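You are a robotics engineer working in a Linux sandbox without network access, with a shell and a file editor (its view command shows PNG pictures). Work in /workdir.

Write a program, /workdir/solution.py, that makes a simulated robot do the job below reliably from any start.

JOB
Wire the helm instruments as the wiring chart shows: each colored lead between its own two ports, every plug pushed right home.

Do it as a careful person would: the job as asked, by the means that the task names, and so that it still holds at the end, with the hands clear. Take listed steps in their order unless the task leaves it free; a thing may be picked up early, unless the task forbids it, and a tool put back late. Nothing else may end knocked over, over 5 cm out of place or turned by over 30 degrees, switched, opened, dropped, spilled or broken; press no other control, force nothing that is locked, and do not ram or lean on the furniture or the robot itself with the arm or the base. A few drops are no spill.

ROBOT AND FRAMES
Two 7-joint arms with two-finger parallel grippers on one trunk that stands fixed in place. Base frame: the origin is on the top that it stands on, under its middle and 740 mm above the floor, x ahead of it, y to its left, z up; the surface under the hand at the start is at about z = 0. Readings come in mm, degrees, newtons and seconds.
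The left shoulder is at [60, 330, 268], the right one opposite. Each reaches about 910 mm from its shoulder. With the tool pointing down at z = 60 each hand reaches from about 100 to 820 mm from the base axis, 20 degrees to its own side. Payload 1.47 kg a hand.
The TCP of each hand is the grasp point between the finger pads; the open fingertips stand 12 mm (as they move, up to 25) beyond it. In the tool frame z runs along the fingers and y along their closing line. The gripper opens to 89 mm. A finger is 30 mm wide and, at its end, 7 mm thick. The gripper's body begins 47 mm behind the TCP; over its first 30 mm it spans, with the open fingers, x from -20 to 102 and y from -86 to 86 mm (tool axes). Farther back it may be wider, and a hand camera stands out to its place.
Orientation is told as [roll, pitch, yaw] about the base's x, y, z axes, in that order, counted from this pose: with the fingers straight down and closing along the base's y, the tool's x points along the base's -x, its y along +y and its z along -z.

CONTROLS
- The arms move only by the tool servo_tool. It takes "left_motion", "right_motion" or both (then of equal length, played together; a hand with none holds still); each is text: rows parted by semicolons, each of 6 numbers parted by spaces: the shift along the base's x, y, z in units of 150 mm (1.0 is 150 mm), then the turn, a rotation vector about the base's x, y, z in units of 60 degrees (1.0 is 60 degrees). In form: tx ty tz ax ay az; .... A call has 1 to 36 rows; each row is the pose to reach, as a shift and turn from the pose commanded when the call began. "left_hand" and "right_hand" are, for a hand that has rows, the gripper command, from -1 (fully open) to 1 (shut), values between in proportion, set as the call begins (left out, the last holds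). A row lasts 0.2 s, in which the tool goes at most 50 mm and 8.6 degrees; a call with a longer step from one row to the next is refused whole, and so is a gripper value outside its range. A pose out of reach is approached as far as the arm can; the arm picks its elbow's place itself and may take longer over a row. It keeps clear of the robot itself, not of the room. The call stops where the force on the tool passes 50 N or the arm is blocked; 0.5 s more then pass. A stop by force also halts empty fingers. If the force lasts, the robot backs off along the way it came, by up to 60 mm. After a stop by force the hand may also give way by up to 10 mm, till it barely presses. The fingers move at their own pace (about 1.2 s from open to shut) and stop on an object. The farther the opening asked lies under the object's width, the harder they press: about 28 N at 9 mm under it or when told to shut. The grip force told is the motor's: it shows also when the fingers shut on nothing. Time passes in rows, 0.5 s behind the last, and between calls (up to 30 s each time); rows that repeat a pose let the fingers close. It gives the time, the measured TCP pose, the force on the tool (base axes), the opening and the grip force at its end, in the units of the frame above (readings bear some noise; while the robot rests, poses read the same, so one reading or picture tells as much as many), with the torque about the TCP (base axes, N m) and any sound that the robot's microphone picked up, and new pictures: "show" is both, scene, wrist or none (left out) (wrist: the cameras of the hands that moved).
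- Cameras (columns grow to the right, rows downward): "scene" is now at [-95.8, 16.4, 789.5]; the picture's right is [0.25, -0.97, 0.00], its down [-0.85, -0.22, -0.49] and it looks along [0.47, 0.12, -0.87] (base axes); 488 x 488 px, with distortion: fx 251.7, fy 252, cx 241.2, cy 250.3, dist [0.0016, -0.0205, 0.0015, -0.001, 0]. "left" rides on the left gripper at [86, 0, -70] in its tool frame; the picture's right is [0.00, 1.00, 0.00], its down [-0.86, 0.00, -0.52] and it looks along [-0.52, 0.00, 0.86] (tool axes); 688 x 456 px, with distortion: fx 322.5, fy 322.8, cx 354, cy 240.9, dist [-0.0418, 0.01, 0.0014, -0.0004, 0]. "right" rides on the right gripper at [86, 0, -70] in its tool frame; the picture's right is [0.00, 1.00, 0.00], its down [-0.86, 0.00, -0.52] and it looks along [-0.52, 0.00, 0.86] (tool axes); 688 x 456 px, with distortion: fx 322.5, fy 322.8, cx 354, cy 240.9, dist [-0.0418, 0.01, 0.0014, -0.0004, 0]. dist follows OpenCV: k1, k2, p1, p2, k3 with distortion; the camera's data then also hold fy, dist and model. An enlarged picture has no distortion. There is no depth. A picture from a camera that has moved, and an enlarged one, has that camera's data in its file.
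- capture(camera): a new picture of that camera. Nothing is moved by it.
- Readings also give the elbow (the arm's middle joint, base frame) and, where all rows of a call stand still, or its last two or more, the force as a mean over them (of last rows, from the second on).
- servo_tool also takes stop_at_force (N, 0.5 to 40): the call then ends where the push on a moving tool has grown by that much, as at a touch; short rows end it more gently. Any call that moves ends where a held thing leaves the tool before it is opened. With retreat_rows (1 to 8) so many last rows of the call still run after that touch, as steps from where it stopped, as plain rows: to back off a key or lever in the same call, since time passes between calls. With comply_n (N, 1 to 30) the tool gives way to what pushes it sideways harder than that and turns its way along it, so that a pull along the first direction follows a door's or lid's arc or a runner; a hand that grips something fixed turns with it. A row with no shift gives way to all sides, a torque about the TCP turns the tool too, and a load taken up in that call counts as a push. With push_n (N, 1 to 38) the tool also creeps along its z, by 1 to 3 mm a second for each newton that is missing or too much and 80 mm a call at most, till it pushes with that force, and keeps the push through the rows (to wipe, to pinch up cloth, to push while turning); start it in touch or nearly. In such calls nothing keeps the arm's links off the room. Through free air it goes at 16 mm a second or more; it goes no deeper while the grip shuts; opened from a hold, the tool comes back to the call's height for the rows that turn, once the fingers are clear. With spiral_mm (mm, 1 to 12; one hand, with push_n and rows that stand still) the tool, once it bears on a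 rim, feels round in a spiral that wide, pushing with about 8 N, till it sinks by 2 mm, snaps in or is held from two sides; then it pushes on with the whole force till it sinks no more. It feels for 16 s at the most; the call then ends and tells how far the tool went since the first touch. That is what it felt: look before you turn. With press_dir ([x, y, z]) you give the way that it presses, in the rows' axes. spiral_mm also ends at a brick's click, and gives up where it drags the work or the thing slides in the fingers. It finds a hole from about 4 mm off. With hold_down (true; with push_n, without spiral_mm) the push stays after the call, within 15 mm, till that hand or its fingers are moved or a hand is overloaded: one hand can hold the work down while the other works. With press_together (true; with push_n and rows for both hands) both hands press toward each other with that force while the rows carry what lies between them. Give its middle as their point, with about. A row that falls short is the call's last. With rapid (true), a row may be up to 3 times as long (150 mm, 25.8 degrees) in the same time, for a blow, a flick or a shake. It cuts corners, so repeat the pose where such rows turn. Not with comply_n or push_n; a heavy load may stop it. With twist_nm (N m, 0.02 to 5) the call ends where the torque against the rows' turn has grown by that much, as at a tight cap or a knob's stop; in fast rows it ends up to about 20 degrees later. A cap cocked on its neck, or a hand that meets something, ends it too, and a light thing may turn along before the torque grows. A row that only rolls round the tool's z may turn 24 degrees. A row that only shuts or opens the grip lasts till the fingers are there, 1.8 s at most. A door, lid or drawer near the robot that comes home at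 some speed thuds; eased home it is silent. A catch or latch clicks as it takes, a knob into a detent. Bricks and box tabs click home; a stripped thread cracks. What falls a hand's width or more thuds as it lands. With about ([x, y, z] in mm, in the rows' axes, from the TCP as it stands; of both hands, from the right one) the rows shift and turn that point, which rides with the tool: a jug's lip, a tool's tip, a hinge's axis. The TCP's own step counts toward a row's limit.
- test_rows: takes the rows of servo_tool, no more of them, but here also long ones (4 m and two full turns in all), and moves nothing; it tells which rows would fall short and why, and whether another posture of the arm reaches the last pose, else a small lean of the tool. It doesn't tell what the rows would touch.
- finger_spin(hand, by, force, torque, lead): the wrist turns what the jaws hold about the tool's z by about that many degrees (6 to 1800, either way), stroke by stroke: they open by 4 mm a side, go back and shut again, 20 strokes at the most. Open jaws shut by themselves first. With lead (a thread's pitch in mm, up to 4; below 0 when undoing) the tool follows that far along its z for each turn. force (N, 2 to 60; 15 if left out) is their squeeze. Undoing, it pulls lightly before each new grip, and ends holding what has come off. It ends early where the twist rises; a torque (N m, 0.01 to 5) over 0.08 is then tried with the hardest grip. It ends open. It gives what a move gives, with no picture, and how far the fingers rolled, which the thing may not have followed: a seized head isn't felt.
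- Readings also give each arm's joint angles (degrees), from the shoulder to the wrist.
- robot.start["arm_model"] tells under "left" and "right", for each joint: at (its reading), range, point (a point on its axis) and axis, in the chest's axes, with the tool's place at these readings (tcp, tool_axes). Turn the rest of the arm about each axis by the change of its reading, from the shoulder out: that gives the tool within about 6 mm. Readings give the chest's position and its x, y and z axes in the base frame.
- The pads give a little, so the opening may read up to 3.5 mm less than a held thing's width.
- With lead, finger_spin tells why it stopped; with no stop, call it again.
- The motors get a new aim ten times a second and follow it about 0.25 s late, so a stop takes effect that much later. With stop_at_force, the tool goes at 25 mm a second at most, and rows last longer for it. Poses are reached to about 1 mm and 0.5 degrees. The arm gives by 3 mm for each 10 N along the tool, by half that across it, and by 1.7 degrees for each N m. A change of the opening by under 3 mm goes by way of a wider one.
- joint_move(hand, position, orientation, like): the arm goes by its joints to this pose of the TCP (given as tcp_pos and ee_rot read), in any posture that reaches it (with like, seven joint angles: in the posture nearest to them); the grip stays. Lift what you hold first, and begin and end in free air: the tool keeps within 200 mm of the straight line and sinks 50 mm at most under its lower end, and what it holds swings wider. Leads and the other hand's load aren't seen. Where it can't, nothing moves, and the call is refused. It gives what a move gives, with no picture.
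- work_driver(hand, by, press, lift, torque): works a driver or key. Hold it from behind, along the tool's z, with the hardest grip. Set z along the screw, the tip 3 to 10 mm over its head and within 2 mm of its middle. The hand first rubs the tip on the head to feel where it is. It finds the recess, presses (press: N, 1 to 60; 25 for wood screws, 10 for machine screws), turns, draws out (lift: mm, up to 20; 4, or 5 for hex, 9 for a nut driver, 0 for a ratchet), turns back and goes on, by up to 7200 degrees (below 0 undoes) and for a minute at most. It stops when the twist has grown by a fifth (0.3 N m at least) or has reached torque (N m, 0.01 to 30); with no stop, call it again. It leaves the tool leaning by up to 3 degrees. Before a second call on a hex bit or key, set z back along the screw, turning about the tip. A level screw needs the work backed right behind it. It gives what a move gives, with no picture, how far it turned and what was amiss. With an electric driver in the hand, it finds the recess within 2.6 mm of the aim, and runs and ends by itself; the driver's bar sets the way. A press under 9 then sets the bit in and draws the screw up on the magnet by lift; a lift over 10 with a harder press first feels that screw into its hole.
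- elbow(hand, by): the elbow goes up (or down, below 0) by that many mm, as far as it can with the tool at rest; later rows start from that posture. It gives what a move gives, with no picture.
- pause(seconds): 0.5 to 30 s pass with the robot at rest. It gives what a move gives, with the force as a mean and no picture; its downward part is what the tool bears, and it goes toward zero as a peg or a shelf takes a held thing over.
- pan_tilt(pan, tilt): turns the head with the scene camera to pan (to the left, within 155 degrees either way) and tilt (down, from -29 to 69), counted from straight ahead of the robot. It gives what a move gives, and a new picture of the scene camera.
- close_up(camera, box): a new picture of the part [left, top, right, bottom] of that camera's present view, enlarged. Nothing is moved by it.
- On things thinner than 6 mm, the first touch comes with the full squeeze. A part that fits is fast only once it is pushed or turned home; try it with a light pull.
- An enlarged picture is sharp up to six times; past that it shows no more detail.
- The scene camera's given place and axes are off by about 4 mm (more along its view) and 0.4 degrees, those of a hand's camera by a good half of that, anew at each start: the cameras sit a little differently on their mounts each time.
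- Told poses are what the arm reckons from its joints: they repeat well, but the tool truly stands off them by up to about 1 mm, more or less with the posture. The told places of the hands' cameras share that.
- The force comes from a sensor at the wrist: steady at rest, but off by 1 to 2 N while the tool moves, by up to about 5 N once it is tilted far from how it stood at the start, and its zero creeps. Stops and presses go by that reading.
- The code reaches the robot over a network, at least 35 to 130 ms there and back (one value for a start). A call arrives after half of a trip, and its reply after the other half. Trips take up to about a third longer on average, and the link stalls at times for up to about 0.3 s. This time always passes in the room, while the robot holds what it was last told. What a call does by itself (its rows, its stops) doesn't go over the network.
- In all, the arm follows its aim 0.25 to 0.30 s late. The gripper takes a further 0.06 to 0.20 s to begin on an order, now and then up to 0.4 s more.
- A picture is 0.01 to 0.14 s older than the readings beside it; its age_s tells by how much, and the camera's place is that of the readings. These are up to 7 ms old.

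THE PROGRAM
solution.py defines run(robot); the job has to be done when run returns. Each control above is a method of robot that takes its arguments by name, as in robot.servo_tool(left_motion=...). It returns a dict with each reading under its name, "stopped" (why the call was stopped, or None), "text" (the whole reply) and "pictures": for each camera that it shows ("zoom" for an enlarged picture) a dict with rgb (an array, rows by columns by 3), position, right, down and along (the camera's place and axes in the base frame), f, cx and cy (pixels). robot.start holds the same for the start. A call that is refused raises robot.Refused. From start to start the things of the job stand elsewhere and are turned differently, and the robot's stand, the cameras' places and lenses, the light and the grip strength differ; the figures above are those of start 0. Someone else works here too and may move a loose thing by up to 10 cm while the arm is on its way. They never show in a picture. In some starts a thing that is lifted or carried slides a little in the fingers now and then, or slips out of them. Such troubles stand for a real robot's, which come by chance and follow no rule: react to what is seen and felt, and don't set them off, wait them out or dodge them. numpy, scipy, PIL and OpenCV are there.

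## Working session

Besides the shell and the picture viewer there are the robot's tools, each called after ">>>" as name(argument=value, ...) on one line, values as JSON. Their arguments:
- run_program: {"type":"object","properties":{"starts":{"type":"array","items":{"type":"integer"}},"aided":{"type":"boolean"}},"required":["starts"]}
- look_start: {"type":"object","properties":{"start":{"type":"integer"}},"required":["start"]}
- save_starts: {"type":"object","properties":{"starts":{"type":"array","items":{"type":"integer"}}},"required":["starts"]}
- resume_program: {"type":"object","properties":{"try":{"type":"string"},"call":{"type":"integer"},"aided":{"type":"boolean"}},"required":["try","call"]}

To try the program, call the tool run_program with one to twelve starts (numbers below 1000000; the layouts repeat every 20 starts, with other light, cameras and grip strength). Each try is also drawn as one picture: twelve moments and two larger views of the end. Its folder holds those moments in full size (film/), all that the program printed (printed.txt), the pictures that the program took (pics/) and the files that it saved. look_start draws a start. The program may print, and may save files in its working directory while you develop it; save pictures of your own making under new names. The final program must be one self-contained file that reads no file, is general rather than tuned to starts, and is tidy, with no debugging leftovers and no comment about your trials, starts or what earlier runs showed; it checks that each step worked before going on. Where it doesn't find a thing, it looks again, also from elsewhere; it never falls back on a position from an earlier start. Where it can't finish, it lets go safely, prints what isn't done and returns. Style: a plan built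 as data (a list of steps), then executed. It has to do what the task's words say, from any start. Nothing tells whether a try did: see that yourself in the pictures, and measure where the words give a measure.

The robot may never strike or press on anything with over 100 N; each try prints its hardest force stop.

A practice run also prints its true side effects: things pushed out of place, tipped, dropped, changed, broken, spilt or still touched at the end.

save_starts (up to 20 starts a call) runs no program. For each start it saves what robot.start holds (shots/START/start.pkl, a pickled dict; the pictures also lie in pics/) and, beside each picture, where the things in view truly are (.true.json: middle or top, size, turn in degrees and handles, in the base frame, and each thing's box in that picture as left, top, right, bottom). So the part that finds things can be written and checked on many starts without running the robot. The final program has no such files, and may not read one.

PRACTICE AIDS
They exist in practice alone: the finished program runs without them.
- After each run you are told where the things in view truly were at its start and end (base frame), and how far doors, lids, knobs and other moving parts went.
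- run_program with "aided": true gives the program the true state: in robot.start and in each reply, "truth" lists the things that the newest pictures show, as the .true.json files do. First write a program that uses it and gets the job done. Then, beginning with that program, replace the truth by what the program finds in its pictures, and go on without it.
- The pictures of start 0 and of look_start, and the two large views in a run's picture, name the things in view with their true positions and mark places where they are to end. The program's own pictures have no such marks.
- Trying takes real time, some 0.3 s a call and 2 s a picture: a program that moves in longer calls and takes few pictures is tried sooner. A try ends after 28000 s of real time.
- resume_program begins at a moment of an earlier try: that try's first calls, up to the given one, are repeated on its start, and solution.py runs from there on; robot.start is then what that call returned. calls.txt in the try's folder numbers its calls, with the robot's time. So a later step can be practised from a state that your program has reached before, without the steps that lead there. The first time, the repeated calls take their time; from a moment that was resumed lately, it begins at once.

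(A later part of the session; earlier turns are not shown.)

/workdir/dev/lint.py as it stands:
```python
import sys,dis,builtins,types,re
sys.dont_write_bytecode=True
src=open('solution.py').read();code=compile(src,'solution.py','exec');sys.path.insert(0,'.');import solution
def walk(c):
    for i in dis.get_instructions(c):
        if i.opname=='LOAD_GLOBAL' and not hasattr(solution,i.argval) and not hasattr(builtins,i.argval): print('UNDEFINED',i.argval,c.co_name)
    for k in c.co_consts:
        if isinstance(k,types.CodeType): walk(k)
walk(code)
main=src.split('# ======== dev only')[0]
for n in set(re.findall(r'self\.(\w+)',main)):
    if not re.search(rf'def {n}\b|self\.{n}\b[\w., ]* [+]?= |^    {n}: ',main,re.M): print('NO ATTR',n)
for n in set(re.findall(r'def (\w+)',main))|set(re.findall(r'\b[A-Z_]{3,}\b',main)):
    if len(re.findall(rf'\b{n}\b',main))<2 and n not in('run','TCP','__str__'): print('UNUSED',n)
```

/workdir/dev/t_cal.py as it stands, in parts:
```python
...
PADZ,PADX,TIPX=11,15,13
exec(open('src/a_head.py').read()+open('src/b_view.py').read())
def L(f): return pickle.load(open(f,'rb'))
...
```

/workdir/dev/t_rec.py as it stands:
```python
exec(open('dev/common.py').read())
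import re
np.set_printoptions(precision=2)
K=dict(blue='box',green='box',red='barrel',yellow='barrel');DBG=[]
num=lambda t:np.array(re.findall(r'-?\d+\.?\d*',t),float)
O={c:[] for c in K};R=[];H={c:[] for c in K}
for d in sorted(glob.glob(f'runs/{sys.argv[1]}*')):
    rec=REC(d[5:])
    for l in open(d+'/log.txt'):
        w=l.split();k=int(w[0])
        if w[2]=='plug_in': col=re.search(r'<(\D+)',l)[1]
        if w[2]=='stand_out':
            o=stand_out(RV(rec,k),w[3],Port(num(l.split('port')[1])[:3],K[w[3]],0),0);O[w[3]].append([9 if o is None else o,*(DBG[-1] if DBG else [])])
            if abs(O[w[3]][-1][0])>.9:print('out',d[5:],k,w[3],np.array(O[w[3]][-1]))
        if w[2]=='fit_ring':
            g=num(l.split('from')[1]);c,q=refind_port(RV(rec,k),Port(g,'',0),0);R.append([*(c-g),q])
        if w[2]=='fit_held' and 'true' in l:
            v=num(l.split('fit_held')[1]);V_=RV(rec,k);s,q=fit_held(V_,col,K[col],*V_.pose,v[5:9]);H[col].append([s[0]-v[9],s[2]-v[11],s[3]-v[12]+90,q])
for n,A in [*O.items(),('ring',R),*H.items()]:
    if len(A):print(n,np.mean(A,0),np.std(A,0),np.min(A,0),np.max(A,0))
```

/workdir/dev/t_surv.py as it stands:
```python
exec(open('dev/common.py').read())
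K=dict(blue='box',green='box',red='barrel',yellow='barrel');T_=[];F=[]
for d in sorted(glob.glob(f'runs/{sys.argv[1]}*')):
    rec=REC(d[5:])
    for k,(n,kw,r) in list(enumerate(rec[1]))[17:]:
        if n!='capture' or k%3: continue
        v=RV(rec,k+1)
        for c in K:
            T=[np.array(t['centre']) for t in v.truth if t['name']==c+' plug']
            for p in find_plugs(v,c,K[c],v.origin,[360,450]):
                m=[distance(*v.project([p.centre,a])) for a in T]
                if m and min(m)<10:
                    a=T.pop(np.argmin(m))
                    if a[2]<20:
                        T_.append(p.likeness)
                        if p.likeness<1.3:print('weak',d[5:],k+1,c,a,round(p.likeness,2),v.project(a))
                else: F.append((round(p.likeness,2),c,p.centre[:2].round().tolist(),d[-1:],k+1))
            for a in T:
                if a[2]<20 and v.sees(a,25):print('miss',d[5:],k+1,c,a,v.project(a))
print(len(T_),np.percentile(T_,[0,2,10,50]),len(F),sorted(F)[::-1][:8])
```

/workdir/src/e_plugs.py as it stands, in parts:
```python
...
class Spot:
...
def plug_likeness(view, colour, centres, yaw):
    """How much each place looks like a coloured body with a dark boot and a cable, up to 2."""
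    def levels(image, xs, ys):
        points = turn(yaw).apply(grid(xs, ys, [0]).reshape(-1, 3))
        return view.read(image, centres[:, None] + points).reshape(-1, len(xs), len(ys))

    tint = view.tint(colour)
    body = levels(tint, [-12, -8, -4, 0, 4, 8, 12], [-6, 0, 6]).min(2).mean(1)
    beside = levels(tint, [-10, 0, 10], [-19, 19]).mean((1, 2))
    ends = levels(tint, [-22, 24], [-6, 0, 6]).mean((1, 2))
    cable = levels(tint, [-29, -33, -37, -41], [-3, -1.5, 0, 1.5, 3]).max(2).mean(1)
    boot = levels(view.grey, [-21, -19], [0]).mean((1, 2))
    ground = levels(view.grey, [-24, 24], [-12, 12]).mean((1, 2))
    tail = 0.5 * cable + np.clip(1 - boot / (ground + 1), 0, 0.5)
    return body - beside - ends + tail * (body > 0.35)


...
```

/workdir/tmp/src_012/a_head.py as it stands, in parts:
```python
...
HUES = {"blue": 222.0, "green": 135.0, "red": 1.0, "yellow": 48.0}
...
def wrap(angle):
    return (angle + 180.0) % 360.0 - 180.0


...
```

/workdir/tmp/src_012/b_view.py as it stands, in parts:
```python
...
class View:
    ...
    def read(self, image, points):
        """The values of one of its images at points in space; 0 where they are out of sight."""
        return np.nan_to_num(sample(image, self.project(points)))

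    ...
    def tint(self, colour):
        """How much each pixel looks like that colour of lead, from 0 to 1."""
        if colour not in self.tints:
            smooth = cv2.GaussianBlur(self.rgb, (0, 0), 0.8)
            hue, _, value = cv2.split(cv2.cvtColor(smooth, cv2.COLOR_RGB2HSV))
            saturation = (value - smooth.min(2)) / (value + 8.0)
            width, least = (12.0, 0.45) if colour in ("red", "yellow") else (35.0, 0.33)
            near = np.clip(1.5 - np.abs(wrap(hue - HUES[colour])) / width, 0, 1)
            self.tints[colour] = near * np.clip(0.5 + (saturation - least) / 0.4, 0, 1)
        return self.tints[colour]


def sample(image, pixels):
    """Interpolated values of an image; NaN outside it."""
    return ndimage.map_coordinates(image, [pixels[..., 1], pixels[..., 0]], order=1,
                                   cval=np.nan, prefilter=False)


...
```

```bash
cd /workdir && python3 - <<'E'
s=open('src/b_view.py').read()
a=s.index('        if colour not in self.tints');b=s.index('def sample')
s=s[:a]+'''        if colour not in self.tints:
            smooth = cv2.GaussianBlur(self.rgb, (0, 0), 0.8)
            hue, _, value = cv2.split(cv2.cvtColor(smooth, cv2.COLOR_RGB2HSV))
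            chroma = value - smooth.min(2)
            width, least = (12.0, 0.45) if colour in ("red", "yellow") else (35.0, 0.33)
            near = np.clip(1.5 - np.abs(wrap(hue - HUES[colour])) / width, 0, 1)
            tint = near * np.clip(0.5 + (chroma / (value + 8.0) - least) / 0.4, 0, 1)
            full = ndimage.maximum_filter(tint * chroma, 7) + 1.0
            self.tints[colour] = tint * np.clip(chroma / (0.8 * full), 0, 1)
        return self.tints[colour]


'''+s[b:]
open('src/b_view.py','w').write(s)
s=open('src/e_plugs.py').read()
s=s.replace('''    beside = levels(tint, [-10, 0, 10], [-19, 19]).mean((1, 2))''','''    beside = np.maximum(*(levels(tint, [-20, -10, 0, 10, 20], [19 * side, 25 * side]).mean((1, 2))
                          for side in (-1, 1)))''')
open('src/e_plugs.py','w').write(s)
E
python3 dev/t_rec.py 012 & python3 dev/t_surv.py 012 > tmp/o.txt; wait; cat tmp/o.txt; python3 dev/t_chart.py | grep left | cut -d'(' -f2 | cut -d')' -f1 | sort | uniq -c
```

```text
out 012_start4 399 yellow [ 9.    1.    0.4  -0.34]
blue [-0.06  1.    0.97  0.26] [0.12 0.   0.04 0.41] [-0.39  1.    0.88 -0.63] [0.25 1.   1.   1.11]
green [-0.06  1.    0.89  0.33] [0.1  0.   0.07 0.3 ] [-0.29  1.    0.71 -0.23] [0.11 1.   0.98 1.01]
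red [0.01 1.   0.85 0.3 ] [0.16 0.01 0.13 0.6 ] [-0.23  0.92  0.49 -0.92] [0.47 1.   1.   1.94]
yellow [0.36 1.   0.83 0.31] [1.55 0.   0.13 0.59] [-0.32  1.    0.4  -0.93] [9.   1.   1.   1.31]
ring [-1.02 -0.11  0.04  0.98] [1.42 0.78 0.09 0.06] [-4.9  -2.83 -0.16  0.67] [2.76 1.52 0.19 1.  ]
blue [ 0.88 -0.25  0.46  0.75] [0.95 0.53 0.6  0.07] [-1.14 -1.31 -1.02  0.66] [2.51 0.55 1.35 0.86]
green [ 1.41 -0.32  0.21  0.7 ] [1.03 0.65 0.77 0.07] [-1.17 -2.06 -0.66  0.58] [2.71 0.63 2.78 0.82]
red [ 0.48 -0.4   1.46  0.8 ] [0.98 0.51 0.71 0.07] [-1.12 -1.26  0.11  0.64] [2.03 0.58 2.88 0.91]
yellow [ 0.59 -0.19  0.99  0.87] [0.94 0.58 0.63 0.05] [-0.74 -1.78 -0.09  0.72] [2.48 0.65 2.4  0.93]
miss 012_start1 220 red [ 271. -255.    8.] [245.9  65.2]
weak 012_start1 226 red [ 271. -255.    8.] 0.86 [112.9 144.8]
miss 012_start6 19 green [529. 194.   8.] [631.  342.9]
miss 012_start6 37 green [529. 194.   8.] [634.4 345. ]
miss 012_start6 91 green [529. 194.   8.] [630.4 344.9]
miss 012_start6 160 green [529. 194.   8.] [628.9 341.8]
251 [0.9 1.6 1.7 1.9] 152 [(np.float32(1.26), 'blue', [490.0, -57.0], '0', 271), (np.float32(1.25), 'blue', [491.0, -58.0], '0', 223), (np.float32(1.17), 'blue', [492.0, -57.0], '9', 133), (np.float32(1.15), 'blue', [492.0, -77.0], '9', 148), (np.float32(1.13), 'blue', [492.0, -58.0], '9', 187), (np.float32(1.11), 'blue', [495.0, -134.0], '6', 322), (np.float32(1.11), 'blue', [493.0, -58.0], '9', 256), (np.float32(1.1), 'blue', [495.0, -61.0], '9', 229)]
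     12 {'blue': [0, 2], 'green': [1, 4], 'red': [5, 8], 'yellow': [6, 9]}, 10
```

```bash
cd /workdir && ls && wc -l src/* && cat src/a_head.py src/b_view.py src/c_ports.py
```

```text
dev
pics
runs
shots
solution.py
src
start0
tmp
   75 src/a_head.py
  143 src/b_view.py
   89 src/c_ports.py
   41 src/d_chart.py
  188 src/e_plugs.py
  110 src/f_hand.py
  504 src/g_job.py
 1150 total
"""Wire the helm instruments as the wiring chart shows.

The hand cameras find the row of ports, read the chart and find the plugs. The chart
becomes a plan with one step for each plug. A step takes the plug from above, measures
it in the fingers together with its port, and pushes it home by force control.
Lengths are in mm and angles in degrees; places are in the base frame unless said otherwise.
"""
from dataclasses import dataclass
from itertools import product

import cv2
import numpy as np
from scipy import ndimage
from scipy.spatial import cKDTree
from scipy.spatial.transform import Rotation

# The parts. A plug's own frame lies in the middle of its body, with x toward its tip.
HUES = {"blue": 222.0, "green": 135.0, "red": 1.0, "yellow": 48.0}
PORT_HEIGHT, DISC_RADIUS = 42.0, 11.0
BODY_HALF, PLUG_RADIUS, BEVEL = 14.0, 8.0, 1.4
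BOOT_LENGTH, BOOT_RADIUS, CABLE_RADIUS, CABLE_LENGTH = 10.6, 4.85, 2.3, 400.0
TIP_LENGTH = {"box": 14.0, "barrel": 10.0}
BODY_WIDTH = {"box": 17.0, "barrel": 16.0}

# The robot. A hand's frame lies at its TCP and has the base's axes when it points down.
SIDES = {"left": 1.0, "right": -1.0}
FULL_GAP, FINGER_REACH = 88.8, 25.4
HAND_OUTLINE = np.array([[x, side * y, 0.0] for side in (-1, 1)
                         for x, y in ((30, 30), (20, 86), (-102, 86), (-125, 45))])
POSTURE = [75.0, -50.0, -31.0, 135.0, -23.0, 88.0, -125.0]
X, Y, Z = np.eye(3)

# The way of working.
LOOKOUT, LOOKOUT_PITCH, CHART_PITCH = (330.0, 200.0, 300.0), -15.0, 53.0
OTHER_LOOKOUTS = [(430.0, [290, -130], 330.0, -15.0), (300.0, [420, -420], 350.0, -25.0),
                  (400.0, [60, -310], 330.0, -25.0)]
HOVER, CARRY_HEIGHT, GRIP_HEIGHT, GRIP_BACK = 100.0, 92.0, 28.0, 8.0
PLUG_OPENING, CABLE_OPENING = 32.0, 24.0
PUSH, HOME_WITHIN, LOOP_MARGIN = 22.0, 1.8, 40.0
TRIES, MOVES = 7, 8


class Trouble(Exception):
    """A step did not go as it should."""


def turn(yaw=0.0, pitch_up=0.0, roll=0.0):
    return Rotation.from_euler("xyz", [roll, -pitch_up, yaw], degrees=True)


def heading(yaw):
    return np.array([np.cos(np.radians(yaw)), np.sin(np.radians(yaw)), 0.0])


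def yaw_of(vector):
    return float(np.degrees(np.arctan2(vector[1], vector[0])))


def wrap(angle):
    return (angle + 180.0) % 360.0 - 180.0


def distance(a, b):
    return float(np.linalg.norm(np.subtract(a, b)))


def at_height(point, z):
    return np.array([point[0], point[1], z], float)


def grid(xs, ys, zs):
    """All combinations of the coordinates, as an array [x, y, z, 3]."""
    return np.stack(np.meshgrid(xs, ys, zs, indexing="ij"), -1).astype(float)


# ---------------------------------------------------------------- pictures

class View:
    """A white-balanced picture together with its camera."""

    def __init__(self, picture, shift=0.0, white=1.0):
        self.rgb = (picture["rgb"] / np.asarray(white)).astype(np.float32)
        self.grey = cv2.GaussianBlur(self.rgb.mean(2), (0, 0), 0.7)
        self.size = np.array(self.rgb.shape[1::-1])
        self.origin = np.asarray(picture["position"], float) + shift
        self.axes = np.array([picture[k] for k in ("right", "down", "along")], float)
        self.focal = np.array([picture["f"], picture.get("fy", picture["f"])])
        self.centre = np.array([picture["cx"], picture["cy"]])
        self.dist = np.asarray(picture.get("dist", np.zeros(5)), float)
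        self.tints = {}

    def project(self, points):
        local = (np.asarray(points, float) - self.origin) @ self.axes.T
        flat = np.clip(local[..., :2] / np.maximum(local[..., 2:], 1.0), -3.0, 3.0)
        x, y = flat[..., 0], flat[..., 1]
        k1, k2, p1, p2, k3 = self.dist
        r2 = x * x + y * y
        radial = 1 + r2 * (k1 + r2 * (k2 + r2 * k3))
        bent = np.stack([x * radial + 2 * p1 * x * y + p2 * (r2 + 2 * x * x),
                         y * radial + 2 * p2 * x * y + p1 * (r2 + 2 * y * y)], -1)
        return bent * self.focal + self.centre

    def sees(self, points, margin=0.0):
        pixels = self.project(points)
        return ((pixels >= margin) & (pixels <= self.size - 1 - margin)).all(-1)

    def read(self, image, points):
        """The values of one of its images at points in space; 0 where they are out of sight."""
        return np.nan_to_num(sample(image, self.project(points)))

    def pixels_per_mm(self, point):
        return self.focal[0] / ((point - self.origin) @ self.axes[2])

    def tint(self, colour):
        """How much each pixel looks like that colour of lead, from 0 to 1."""
        if colour not in self.tints:
            smooth = cv2.GaussianBlur(self.rgb, (0, 0), 0.8)
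            hue, _, value = cv2.split(cv2.cvtColor(smooth, cv2.COLOR_RGB2HSV))
            chroma = value - smooth.min(2)
            width, least = (12.0, 0.45) if colour in ("red", "yellow") else (35.0, 0.33)
            near = np.clip(1.5 - np.abs(wrap(hue - HUES[colour])) / width, 0, 1)
            tint = near * np.clip(0.5 + (chroma / (value + 8.0) - least) / 0.4, 0, 1)
            full = ndimage.maximum_filter(tint * chroma, 7) + 1.0
            self.tints[colour] = tint * np.clip(chroma / (0.8 * full), 0, 1)
        return self.tints[colour]


def sample(image, pixels):
    """Interpolated values of an image; NaN outside it."""
    return ndimage.map_coordinates(image, [pixels[..., 1], pixels[..., 0]], order=1,
                                   cval=np.nan, prefilter=False)


def outward(pixels):
    """The outward normals of a closed convex outline."""
    normals = (np.roll(pixels, 1, 0) - np.roll(pixels, -1, 0))[:, ::-1] * [1, -1]
    normals *= np.sign(normals[0] @ (pixels[0] - pixels.mean(0)))
    return normals / np.linalg.norm(normals, axis=1)[:, None]


def falling_edges(image, pixels, normals, reach):
    """How far along each normal the image falls most steeply, and by how much."""
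    steps = np.arange(-np.ceil(reach) - 3, np.ceil(reach) + 3.1, 0.5)
    lines = sample(image, pixels[:, None] + normals[:, None] * steps[:, None])
    fall = np.nan_to_num(-ndimage.gaussian_filter1d(lines, 2.0, axis=1, order=1, mode="nearest"))
    weighted = fall * (1 - 0.5 * (steps / steps[-1]) ** 2)
    best = 1 + weighted[:, 1:-1].argmax(1)
    before, peak, after = (fall[np.arange(len(best)), best + k] for k in (-1, 0, 1))
    between = np.clip(0.5 * (after - before) / np.maximum(2 * peak - before - after, 1e-9), -1, 1)
    return steps[best] + 0.5 * between, 8.0 * peak


def fit_outline(image, outline, place, start, spread, reaches, contrast, expected=None):
    """Move a model until its outline lies on falling edges of the image.

    outline(state) gives model points and their outward normals in the picture, and
    place(state, points) their pixels. spread is how far the state may lie from the expected.
    Gives the state and the share of the outline that found an edge.
    """
    state, spread = np.array(start, float), np.asarray(spread, float)
    expected = state.copy() if expected is None else np.asarray(expected, float)
    for reach in reaches:
        points, normals = outline(state)
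        pixels = place(state, points)
        offsets, falls = falling_edges(image, pixels, normals, reach)
        slopes = np.stack([((place(state + nudge, points) - pixels) * normals).sum(1) / 0.01
                           for nudge in 0.01 * np.eye(len(state))], 1)
        trust = np.clip(falls / contrast - 0.5, 0, 1)
        change = np.zeros(len(state))
        for tolerance in np.geomspace(reach, max(0.7, reach / 6), 6):
            weights = 0.1 * trust / (1 + ((offsets - slopes @ change) / tolerance) ** 2) ** 2
            change = np.linalg.solve((slopes.T * weights) @ slopes + np.diag(spread ** -2),
                                     (slopes.T * weights) @ offsets
                                     + (expected - state) / spread ** 2)
        state += change
    found = (falls > contrast) & (np.abs(offsets - slopes @ change) < max(1.5, reach / 2))
    return state, float(found.mean())


def white_of(view):
    """The camera's colour cast, from the brightest part of a picture of the room."""
    pixels = view.rgb.reshape(-1, 3)
    pixels = pixels[pixels.max(1) < 250]
    light = pixels.sum(1)
    white = np.median(pixels[light >= np.percentile(light, 75)], 0)
    return white / white.mean()


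def finger_edges():
    """Points on the outline of the open fingertips, and a point just outside each."""
    half = FULL_GAP / 2
    edges = [([-9.0, half, -11.0], [9.0, half, -11.0], -Y),
             ([14.5, half, -5.0], [14.5, half, 20.0], -Y),
             ([-13.6, half + 2.5, -12.0], [-13.6, half + 6.0, -12.0], -Z)]
    points = np.vstack([np.linspace(a, b, 12) for a, b, _ in edges])
    outside = points + np.repeat([out for _, _, out in edges], 12, 0)
    along = points + np.repeat([np.subtract(b, a) / 20 for a, b, _ in edges], 12, 0)
    return [np.vstack([p, p * [1, -1, 1]]) for p in (points, outside, along)]


def camera_shift(view, position, rotation):
    """How far the camera sits off its told place (hand frame), by where it sees the fingers."""
    points, outside, along = finger_edges()

    def place(shift, model):
        return view.project(position + rotation.apply(model - shift))

    def outline(shift):
        pixels = place(shift, points)
        normals = (place(shift, along) - pixels)[:, ::-1] * [1, -1]
        normals *= np.sign((normals * (place(shift, outside) - pixels)).sum(1))[:, None]
        return points, normals / np.linalg.norm(normals, axis=1)[:, None]

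    scale = view.pixels_per_mm(position)
    return fit_outline(-view.grey / np.median(view.grey), outline, place, np.zeros(3), [3.0] * 3,
                       np.array([6, 3, 1.5, 0.7]) * scale, 0.1)


# ---------------------------------------------------------------- ports and chart

@dataclass
class Port:
    centre: np.ndarray
    kind: str
    clarity: float


def circle(radius, yaw=0.0, count=48):
    """An upright circle round the origin that faces along a heading."""
    angles = np.linspace(0, 2 * np.pi, count, endpoint=False)
    return radius * (np.outer(np.cos(angles), heading(yaw + 90)) + np.outer(np.sin(angles), Z))


def fit_ring(view, guess, yaw, spread, reach, part=slice(None)):
    """Centre of the dark disc in the light ring round a port, and the share of it seen."""
    rim = circle(DISC_RADIUS, yaw)
    level = np.median(view.read(view.grey, guess + 0.8 * rim[part])) + 10.0

    def place(centre, points):
        return view.project(centre + points)

    def outline(centre):
        return rim[part], outward(place(centre, rim))[part]

    reaches = np.maximum(np.geomspace(reach, 0.5, 4) * view.pixels_per_mm(guess), 1.5)
    return fit_outline(-view.grey / level, outline, place, guess, spread, reaches, 0.08,
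                       expected=at_height(guess, PORT_HEIGHT))


def ringness(view, centres, yaw=0.0):
    """How evenly a dark disc gives way to a light ring all round each centre, from 0 to 1."""
    rims = np.stack([circle(DISC_RADIUS + out, yaw, 14) for out in (-1.5, 0.5, 2.5)])
    levels = view.read(view.grey, centres[:, None, None] + rims)
    steps = np.diff(np.log(levels + 8.0), axis=1)
    steps = (steps / (np.linalg.norm(steps, axis=1, keepdims=True) + 0.08)).mean(-1)
    return np.linalg.norm(steps, axis=1) * (steps[:, 0] > 0)


def refind_port(view, port, yaw):
    """The centre of a known port in a close picture, and the share of its ring seen."""
    steps = np.arange(-8.0, 8.1, 0.5)
    centres = at_height(port.centre, PORT_HEIGHT) + grid(steps, steps, [0]).reshape(-1, 3)
    return fit_ring(view, centres[ringness(view, centres, yaw).argmax()], yaw, [4.0, 4.0, 0.7], 1.2)


def find_ports(view):
    """The empty ports that a picture shows."""
    centres = grid(np.arange(400, 600, 1.25), view.origin[1] + np.arange(-450, 450),
                   [PORT_HEIGHT])[:, :, 0]
    score, seen = np.zeros(centres.shape[:2]), view.sees(centres, 12)
    score[seen] = ringness(view, centres[seen])
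    ports = []
    for guess in centres[(score > 0.55) & (score == ndimage.maximum_filter(score, 25))]:
        centre, share = fit_ring(view, guess, 0.0, [8.0, 8.0, 0.05], 1.0)
        ends, poles = grid([0], [-5, -4.5, 4.5, 5], [-2, 0, 2]), grid([0], [-2, 0, 2], [-8, 8])
        hole, end, disc = (np.median(sample(view.grey, view.project(centre + spots)))
                           for spots in (circle(1.0), ends, poles))
        if share > 0.8:
            kind = "box" if abs(end - hole) < abs(end - disc) else "barrel"
            ports.append(Port(centre, kind, share / np.linalg.norm(centre - view.origin)))
    return ports


class Panel:
    """The row of ports, from left to right, and the upright plane of their faces."""

    def __init__(self, sightings):
        places = np.array([port.centre for port in sightings])
        lines = [np.abs((places - place) @ heading(yaw)) < 10.0
                 for place in places for yaw in range(-20, 21)]
        in_row = [port for port, on in zip(sightings, max(lines, key=np.sum)) if on]
        self.ports = []
        for port in sorted(in_row, key=lambda port: -port.clarity):
            if all(np.linalg.norm(port.centre - other.centre) > 25.0 for other in self.ports):
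                self.ports.append(port)
        self.ports.sort(key=lambda port: -port.centre[1])
        places = np.array([port.centre for port in self.ports])
        self.middle = places.mean(0)
        along = np.linalg.svd((places - self.middle)[:, :2])[2][0]
        self.yaw = yaw_of(along * np.sign(along[1])) - 90.0
        self.inward, self.leftward = heading(self.yaw), heading(self.yaw + 90.0)

    def room(self, points):
        """How far points lie in front of the faces."""
        return (self.middle - points) @ self.inward
```

```bash
cd /workdir && cat src/d_chart.py src/e_plugs.py
```

```text
def line_tops(tint):
    """Where thin lines end upward in an upright image, as (row, column)."""
    line = tint > 0.4
    line &= ~ndimage.maximum_filter(ndimage.minimum_filter(line, 13), 19)
    line = ndimage.binary_opening(ndimage.maximum_filter(line, (1, 7)), np.ones((18, 1)))
    labels, count = ndimage.label(line)
    legs = [np.argwhere(labels == label + 1) for label in range(count)]
    return [leg[leg[:, 0] < leg[:, 0].min() + 4].mean(0) for leg in legs]


def read_chart(view):
    """The numbers of the two dots that each colour joins, and how many dots there are."""
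    ahead = grid([450], np.arange(480, -480, -1), np.arange(150, -200, -1))[0].swapaxes(0, 1)
    pixels = view.project(view.origin + ahead)
    tops = [(colour, top) for colour in HUES
            for top in line_tops(np.nan_to_num(sample(view.tint(colour), pixels)))]
    level = [[(colour, top) for colour, top in tops if abs((top - first) @ [1, slope]) < 3.5]
             for _, first in tops for slope in np.arange(-0.06, 0.061, 0.005)]
    ends = max(level, key=len, default=[])
    if len(ends) < 2:
        return {}, 0
    joined = np.array([top for _, top in ends])

    # A dot that no line joins is a dark round spot in line with the others.
    columns = np.arange(ahead.shape[1])
    rows = np.polyval(np.polyfit(joined[:, 1], joined[:, 0], 1), columns) + np.arange(-5, 1)[:, None]
    light = ndimage.gaussian_filter(sample(view.grey, pixels), 2.0)
    strip = sample(light, np.stack(np.broadcast_arrays(columns, rows), -1)).min(0)
    paper = np.minimum(*(np.roll(ndimage.maximum_filter(strip, 7), by) for by in (-10, 10)))
    spots = columns[(strip < 0.55 * paper) & (strip == ndimage.minimum_filter(strip, 15))]
    pitch = np.median(np.diff(np.sort(joined[:, 1])))
    dots = list(joined[:, 1])
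    for spot in sorted(spots, key=lambda spot: np.abs(joined[:, 1] - spot).min()):
        if 0.4 * pitch < np.abs(np.subtract(dots, spot)).min() < 1.5 * pitch:
            dots.append(spot)
    dots.sort()
    wiring = {colour: sorted(dots.index(top[1]) for hue, top in ends if hue == colour)
              for colour in HUES}
    return {colour: pair for colour, pair in wiring.items() if len(pair) == 2}, len(dots)


# ---------------------------------------------------------------- plugs and cables

@dataclass
class Spot:
    """A plug or a piece of cable on the table, and the way it points."""
    colour: str
    centre: np.ndarray
    yaw: float
    likeness: float = 0.0

    def at(self, points):
        """Points of its own frame in the base frame."""
        return self.centre + np.asarray(points, float) @ turn(self.yaw).as_matrix().T


def body_corners(kind):
    """Points whose hull is the coloured body of a plug, with its bevelled edges."""
    rim = circle(PLUG_RADIUS, count=24)
    if kind == "box":
        rim = circle(2.0, count=12)
        rim += np.sign(rim.round(6)) * [0, BODY_WIDTH[kind] / 2 - 2.0, PLUG_RADIUS - 2.0]
    return np.vstack([(1 - cut / PLUG_RADIUS) * rim + end * (BODY_HALF - BEVEL + cut) * X
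                      for end in (-1, 1) for cut in (0.0, BEVEL)])


def fit_body(view, colour, kind, pose, start, spread, reach, held=False, expected=None):
    """Fit the outline of a plug's body; pose(state) gives its centre and rotation."""
    corners = body_corners(kind)
    scale = view.pixels_per_mm(pose(np.asarray(start, float))[0])

    def place(state, points):
        centre, rotation = pose(state)
        return view.project(centre + rotation.apply(points))

    def outline(state):
        hull = cv2.convexHull(place(state, corners).astype(np.float32), returnPoints=False)[:, 0]
        hull = corners[np.r_[hull, hull[0]]]
        run = np.r_[0, np.linalg.norm(np.diff(place(state, hull), axis=0), axis=1).cumsum()]
        stops = np.linspace(0, run[-1], 90, endpoint=False)
        points = np.stack([np.interp(stops, run, hull[:, k]) for k in range(3)], 1)
        pixels = place(state, points)
        boot = place(state, np.outer(np.arange(BODY_HALF, 2 * BODY_HALF), -X))
        shown = cKDTree(boot).query(pixels)[0] > BOOT_RADIUS * scale
        if not held:
            return points[shown], outward(pixels)[shown]

        # The pads mirror the body's sides, so the two ends of the boot stand in for them.
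        shown &= (np.abs(points[:, 1]) < PLUG_RADIUS - 1.0) | (points[:, 0] < 2.0 - BODY_HALF)
        parts = [(points[shown], outward(pixels)[shown])]
        for back, radius, sign in ((0.0, BOOT_RADIUS, -1.0), (BOOT_LENGTH, CABLE_RADIUS, 1.0)):
            rim = circle(radius, count=24) - (BODY_HALF + back) * X
            parts.append((rim[1:12], sign * outward(place(state, rim))[1:12]))
        return [np.vstack(part) for part in zip(*parts)]

    reaches = np.maximum(np.geomspace(reach, 0.6, 5) * scale, 1.5)
    return fit_outline(view.tint(colour), outline, place, start, spread, reaches, 0.25, expected)


def plug_likeness(view, colour, centres, yaw):
    """How much each place looks like a coloured body with a dark boot and a cable, up to 2."""
    def levels(image, xs, ys):
        points = turn(yaw).apply(grid(xs, ys, [0]).reshape(-1, 3))
        return view.read(image, centres[:, None] + points).reshape(-1, len(xs), len(ys))

    tint = view.tint(colour)
    body = levels(tint, [-12, -8, -4, 0, 4, 8, 12], [-6, 0, 6]).min(2).mean(1)
    beside = np.maximum(*(levels(tint, [-20, -10, 0, 10, 20], [19 * side, 25 * side]).mean((1, 2))
                          for side in (-1, 1)))
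    ends = levels(tint, [-22, 24], [-6, 0, 6]).mean((1, 2))
    cable = levels(tint, [-29, -33, -37, -41], [-3, -1.5, 0, 1.5, 3]).max(2).mean(1)
    boot = levels(view.grey, [-21, -19], [0]).mean((1, 2))
    ground = levels(view.grey, [-24, 24], [-12, 12]).mean((1, 2))
    tail = 0.5 * cable + np.clip(1 - boot / (ground + 1), 0, 0.5)
    return body - beside - ends + tail * (body > 0.35)


def find_plugs(view, colour, kind, middle, extent):
    """The plugs of one colour that lie within an extent (x, y) of a place on the table."""
    xs, ys = (np.arange(middle[k] - extent[k], middle[k] + extent[k], 2.0) for k in (0, 1))
    places = grid(xs, ys, [PLUG_RADIUS])[:, :, 0]
    top = view.read(view.tint(colour), places)
    centres = places[(ndimage.uniform_filter(top, 7) > 0.55) & (ndimage.uniform_filter(top, 25) < 0.55)]
    if not len(centres):
        return []
    yaws = np.arange(-180, 180, 7.5)
    scores = np.stack([plug_likeness(view, colour, centres, yaw) for yaw in yaws], 1)
    plugs = []
    while scores.max() > 0.7:
        index, angle = np.unravel_index(scores.argmax(), scores.shape)
        state, share = fit_body(view, colour, kind, lambda s: (at_height(s, PLUG_RADIUS), turn(s[2])),
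                                [*centres[index, :2], yaws[angle]], [3.0, 3.0, 5.0], 3.0)
        plug = Spot(colour, at_height(state, PLUG_RADIUS), wrap(state[2]), scores.max())
        scores[np.linalg.norm(centres - centres[index], axis=1) < 15.0] = 0
        if share > 0.25 and all(distance(plug.centre, other.centre) > 14 for other in plugs):
            plugs.append(plug)
    return plugs


def fit_held(view, colour, kind, position, rotation, expected):
    """Place (x, y, z) and pitch of the plug in a hand that stands at this pose."""
    def pose(state):
        return position + rotation.apply(state[:3]), rotation * turn(0.0, state[3])

    fits = []
    for lower, pitch in product((0.0, 3.0, -3.0, 7.0), (0.0, 8.0, -8.0)):
        state, share = fit_body(view, colour, kind, pose, expected + [0, 0, -lower, pitch],
                                [1.5, 1.0, 2.0, 4.0], 3.0, held=True, expected=expected)
        if share > 0.8:
            return state, share
        fits.append((state, share))
    return max(fits, key=lambda fit: fit[1] - 0.02 * distance(fit[0], expected))


def stand_out(view, colour, port, yaw):
    """How far the plug in a port stands out from the face; None if there is none."""
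    centre, share = max((fit_ring(view, port.centre + ahead * heading(yaw), yaw, [2.0, 1.0, 0.05], 0.8,
                                  part=slice(0, 25)) for ahead in (0.0, -1.5, 1.5)),
                        key=lambda fit: fit[1])
    if share < 0.6:
        centre = port.centre

    def pose(state):
        return centre + turn(yaw).apply([-BODY_HALF - state[0], state[1], 0.0]), turn(yaw + state[2])

    state, share2 = max((fit_body(view, colour, port.kind, pose, [out, 0, 0], [5.0, 1.0, 2.0], 2.0,
                                 held=True) for out in (0.0, 2.0, -2.0, 5.0, 8.0, 11.0)),
                       key=lambda fit: fit[1])
    DBG.append((share, share2, *(centre-port.centre)[:1]))
    return state[0] if share2 > 0.4 else None


def trace_cable(view, plug, length=260.0, stride=10.0):
    """Pieces of the cable behind a plug, each pointing toward the plug."""
    point = at_height(plug.at([-BODY_HALF - BOOT_LENGTH, 0, 0]), 6.0)
    yaw, pieces = plug.yaw, []
    for _ in np.arange(0.0, length, stride):
        bends = np.arange(-36, 37, 2)
        ways = np.array([heading(yaw + bend) for bend in bends])
        rays = point - ways[:, None] * np.arange(3.0, 22.0)[:, None]
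        scores = ndimage.gaussian_filter1d(view.read(view.tint(plug.colour), rays).mean(1), 2.0)
        if scores.max() < 0.25:
            break
        yaw += bends[scores.argmax()]
        point = point - stride * heading(yaw)
        pieces.append(Spot(plug.colour, point, yaw))
    return pieces


def leads_over(view, plug):
    """The colours of the leads that lie across the cable behind a plug."""
    line = [plug.centre] + [piece.centre for piece in trace_cable(view, plug, 200.0)]
    points = np.linspace(line, line[1:] + line[-1:], 10, endpoint=False)
    hidden = view.read(view.tint(plug.colour), points) < 0.4
    return [colour for colour in others(plug.colour)
            if (hidden & (view.read(view.tint(colour), points) > 0.5)).sum() >= 2]


def occupied(views, colours, points):
    """Whether a lead of one of these colours shows at some of the points in every view."""
    points = points.reshape(-1, 3)
    for colour in colours:
        levels = np.fmin.reduce([sample(view.tint(colour), view.project(points)) for view in views])
        if (levels > 0.5).sum() >= 4:
            return True
    return False


def others(colour):
    return [other for other in HUES if other != colour]


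def plug_crowded(views, plug, heights=np.arange(4.0, 44.0, 2.0)):
    """Whether a lead is over a plug or where the fingers go; heights count from its axis."""
    beside = np.arange(13.0, 27.0, 2.0)
    fingers = grid(np.arange(-22.0, 14.0, 2.0), np.r_[-beside, beside], heights)
    above = grid(np.arange(-16.0, 28.0, 2.0), np.arange(-12.0, 13.0, 2.0), heights)
    return (occupied(views, HUES, plug.at(fingers))
            or occupied(views, others(plug.colour), plug.at(above)))


def cable_crowded(views, piece, heights=np.arange(-4.0, 44.0, 2.0)):
    """Whether anything but this piece of cable would come between or under the fingers."""
    xs, beside = np.arange(-18.0, 19.0, 2.0), np.arange(10.0, 23.0, 2.0)
    return (occupied(views, [piece.colour], piece.at(grid(xs, np.r_[-beside, beside], [0])))
            or occupied(views, others(piece.colour),
                        piece.at(grid(xs, np.arange(-22.0, 23.0, 2.0), heights))))
```

```bash
cd /workdir && cat src/f_hand.py; cat dev/recorder.py dev/build.sh
```

```text
# ---------------------------------------------------------------- the hands

class Hand:
    """One arm with its gripper and camera. A pose is (position, yaw, pitch up)."""

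    def __init__(self, robot, readings, side):
        self.robot, self.readings, self.side = robot, readings, side
        self.yaw = 0.0
        self.shift, self.white = np.zeros(3), np.ones(3)
        self.lens = robot.start["pictures"][side]
        self.mount = self.position, self.rotation
        self.lookout = np.array([LOOKOUT[0], SIDES[side] * LOOKOUT[1], LOOKOUT[2]])

    @property
    def position(self):
        return np.array(self.readings[self.side + "_tcp_pos"], float)

    @property
    def rotation(self):
        return Rotation.from_euler("xyz", self.readings[self.side + "_ee_rot"], degrees=True)

    @property
    def pitch(self):
        return -self.readings[self.side + "_ee_rot"][1]

    @property
    def gap(self):
        return self.readings[self.side + "_finger_gap"]

    def note(self, reply):
        self.readings.update(reply)
        self.yaw += wrap(yaw_of(self.rotation.apply(X)) - self.yaw)
        return reply

    def rows(self, poses):
        rows = []
        for position, yaw, pitch in poses:
            rotation = (turn(yaw, pitch) * self.rotation.inv()).as_rotvec(degrees=True)
            if abs(yaw - self.yaw) > 90 and rotation[2] * (yaw - self.yaw) < 0:
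                rotation *= 1 - 360 / np.linalg.norm(rotation)
            rows.append(np.r_[(position - self.position) / 150, rotation / 60])
        return {self.side + "_motion": "; ".join(" ".join(f"{v:.5f}" for v in row) for row in rows)}

    def reaches(self, poses):
        return "every row is in reach" in self.robot.test_rows(**self.rows(poses))

    def servo(self, gap=None, **options):
        if gap is not None:
            options[self.side + "_hand"] = 1 - 2 * gap / FULL_GAP
        return self.note(self.robot.servo_tool(**options))

    def move(self, position, yaw=None, pitch=0.0, pace=35.0, settle=0, **options):
        """Go straight to a pose, pace mm a row. Gives whether stop_at_force ended the move."""
        goal = np.r_[position, self.yaw if yaw is None else yaw, pitch]
        while True:
            here = np.r_[self.position, self.yaw, self.pitch]
            count = 1 + int(max(distance(goal[:3], here[:3]) / pace, distance(goal[3:], here[3:]) / 6.5))
            way = [*np.linspace(here, goal, count + 1)[1:]] + [goal] * settle
            stopped = self.servo(**self.rows((p[:3], *p[3:]) for p in way[:24]), **options)["stopped"]
            if stopped and "stop_at_force" not in options:
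                raise Trouble(f"the {self.side} arm stopped: {stopped}")
            if stopped or len(way) <= 24:
                return bool(stopped)

    def place(self, position, yaw, pitch=0.0, **options):
        """Go to a pose and take out what the arm misses it by."""
        self.move(position, yaw, pitch, pace=20.0, settle=1, **options)
        if distance(position, self.position) > 0.7:
            self.shift_by(position - self.position)

    def shift_by(self, shift=(0, 0, 0), rows=2, **options):
        row = " ".join(f"{v / 150:.5f}" for v in shift) + " 0 0 0"
        return self.servo(**{self.side + "_motion": "; ".join([row] * rows)}, **options)

    def grip(self, gap):
        self.shift_by(rows=1, gap=gap)

    def unwind(self):
        """Go to the lookout by the joints, in the posture that leaves the wrist room to turn."""
        self.note(self.robot.joint_move(hand=self.side, position=self.lookout.tolist(),
                                        orientation=[0, 0, 0], like=POSTURE))
        self.yaw = wrap(self.yaw)

    def view(self, picture):
        return View(picture, self.rotation.apply(self.shift), self.white)

    def look(self):
        return self.view(self.robot.capture(camera=self.side)["pictures"][self.side])

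    def look_at(self, point, zoom=2.3):
        """An enlarged picture round a point."""
        lens, (position, rotation) = View(self.lens), self.mount
        local = self.rotation.inv().apply(point - self.position) - self.shift
        half = lens.size / zoom / 2
        middle = np.clip(lens.project(position + rotation.apply(local)), half, lens.size - half)
        box = [int(v) for v in np.r_[middle - half, middle + half]]
        return self.view(self.robot.close_up(camera=self.side, box=box)["pictures"]["zoom"])

    def calibrate(self):
        """Find the camera's true place and colour cast, with the open fingers against the room."""
        for rise in (0.0, 50.0, 100.0):
            self.move(self.lookout + (30.0 + rise) * Z, 0.0, CHART_PITCH, settle=1, gap=FULL_GAP)
            view = self.look_at(self.position, 1.7)
            shift, share = camera_shift(view, self.position, self.rotation)
            if share > 0.55:
                self.shift = shift
                break
        self.white = white_of(view)




# ======== dev only
import pickle as _pk, traceback as _tb, time as _time
np.set_printoptions(precision=1, suppress=True, linewidth=250)
_LOG, _CALLS, _ST = [], [], dict(t=0, truth=None)
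def _log(*a): _LOG.append('%3d %5.0f ' % (len(_CALLS), _ST['t']) + ' '.join(str(x) for x in a))
def _f(x):
    if isinstance(x, Spot): return f'{x.colour[0]}({x.centre[0]:.0f},{x.centre[1]:.0f}/{x.yaw:.0f})'
    if isinstance(x, Step): return f'<{x.colour}{x.number}>'
    if isinstance(x, Hand): return x.side
    if isinstance(x, Port): return f'P{x.centre}'
    if isinstance(x, (View, Helm, Rotation)) or callable(x): return ''
    if isinstance(x, (float, np.floating)): return '%.2f' % x
    if isinstance(x, (list, tuple)): return '(' + ' '.join(_f(v) for v in x) + ')'
    return str(x)
class _Proxy:
    def __init__(s, r): s.r = r; s.start = r.start; s.Refused = r.Refused
    def __getattr__(s, n):
        def call(**k):
            try: rep = getattr(s.r, n)(**k)
            except s.Refused as e:
                _CALLS.append((n, k, str(e))); _log('REFUSED', n, e); raise
            _CALLS.append((n, k, _lite(rep))); _ST['t'] = rep.get('t', _ST['t'])
            if rep.get('pictures') and rep.get('truth'): _ST['truth'] = rep['truth']
            if rep.get('stopped'): _log('  stopped:', rep['stopped'][:110])
            if rep.get('heard') and 'snap' not in str(rep['heard']): _log('  heard:', rep['heard'])
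            if n == 'test_rows' and 'every row is in reach' not in rep: _log('  test:', rep['text'][:130].replace('\n', ' '))
            return rep
        return call
def _lite(rep):
    rep = dict(rep)
    rep['pictures'] = {c: dict(p, rgb=cv2.imencode('.png', p['rgb'], [cv2.IMWRITE_PNG_COMPRESSION, 1])[1]) for c, p in (rep.get('pictures') or {}).items()}
    return rep
def _wrap(owner, name, after=None, before=False):
    fn = owner[name] if isinstance(owner, dict) else getattr(owner, name)
    def w(*a, **k):
        if before: _log(name, *[_f(x) for x in a])
        try: r = fn(*a, **k)
        except Trouble as e:
            if name in ('plug_in', 'set_aside', 'make_sure', 'let_go'): _log('TROUBLE', name, *[_f(x) for x in a], e)
            raise
        if after: 
            t = after(r, *a, **k)
            if t is not None: _log(' ', name, t)
        return r
    if isinstance(owner, dict): owner[name] = w
    else: setattr(owner, name, w)
def _true(colour, near):
    T = [t for t in _ST['truth'] or [] if t['name'] == colour + ' plug']
    if not T: return None
    return min(T, key=lambda t: distance(t['centre'], near))
def _held(r, view, colour, kind, p, R, exp, spread):
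    t = _true(colour, p)
    return f"{_f(r)} exp {exp}" + (f" true {R.inv().apply(t['centre'] - p) - [2 * (kind == 'box'), 0, 0]} tilt {t.get('tilt')} {t['size']}" if t else '')
def _out(r, view, colour, port, yaw):
    t = _true(colour, port.centre)
    return f"{colour} {_f(r)} port {port.centre}" + (f" true {t['centre']}" if t else '')
G = globals()
_wrap(G, 'fit_held', _held); _wrap(G, 'stand_out', _out)
for _n in ('camera_shift', 'read_chart'): _wrap(G, _n, lambda r, *a, **k: _f(r))
_wrap(G, 'fit_ring', lambda r, v, g, y, s, reach: f'{_f(r)} from {g}' if reach > 2 else None)
_wrap(G, 'find_plugs', lambda r, v, c, k, m, e: _f(r) if e[0] < 100 else None)
_wrap(Helm, 'study_ports', lambda r, h: f'yaw {h.panel.yaw:.1f} {h.panel.middle}')
_wrap(Helm, 'survey', lambda r, h, *a: f'{len(h.views)} views ' + ' '.join(f'{s.number}:{_f(p[0])}={h.bother(s):.1f}' for s, p in h.loose.items()))
for _n in ('plug_in', 'set_aside', 'drag'): _wrap(Helm, _n, before=True)
for _n in ('make_sure', 'let_go'): _wrap(Helm, _n)
for _n in ('choose_hand',): _wrap(Helm, _n, lambda r, *a, **k: _f(r))
_wrap(Helm, 'look_round', lambda r, *a, **k: 'crowded' if r else None)
_wrap(Helm, 'pick', lambda r, h, *a: f'{_f(r)} gaps {[x.gap for x in h.hands]}')
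_wrap(Helm, 'push', lambda r, h, hand, **k: f"{r} {k} {hand.position} F {hand.readings[hand.side + '_contact_force']} gap {hand.gap}")
_run = run
def run(robot, save=True):
    t0 = _time.process_time()
    try: _run(_Proxy(robot))
    except Exception: _log(_tb.format_exc()); print(_tb.format_exc().splitlines()[-1])
    if save:
        open('log.txt', 'w').write('\n'.join(_LOG) + '\n'); _pk.dump((_lite(robot.start), _CALLS), open('rec.pkl', 'wb'))
    print('t %.0f cpu %.0f troubles %d' % (_ST['t'], _time.process_time() - t0, sum('TROUBLE' in l for l in _LOG)))
#!/bin/bash
# dev/build.sh [final]
cd /workdir; cat src/[a-y]*.py > solution.py
[ "$1" = final ] || cat dev/recorder.py >> solution.py
python3 dev/lint.py && wc -l solution.py
```

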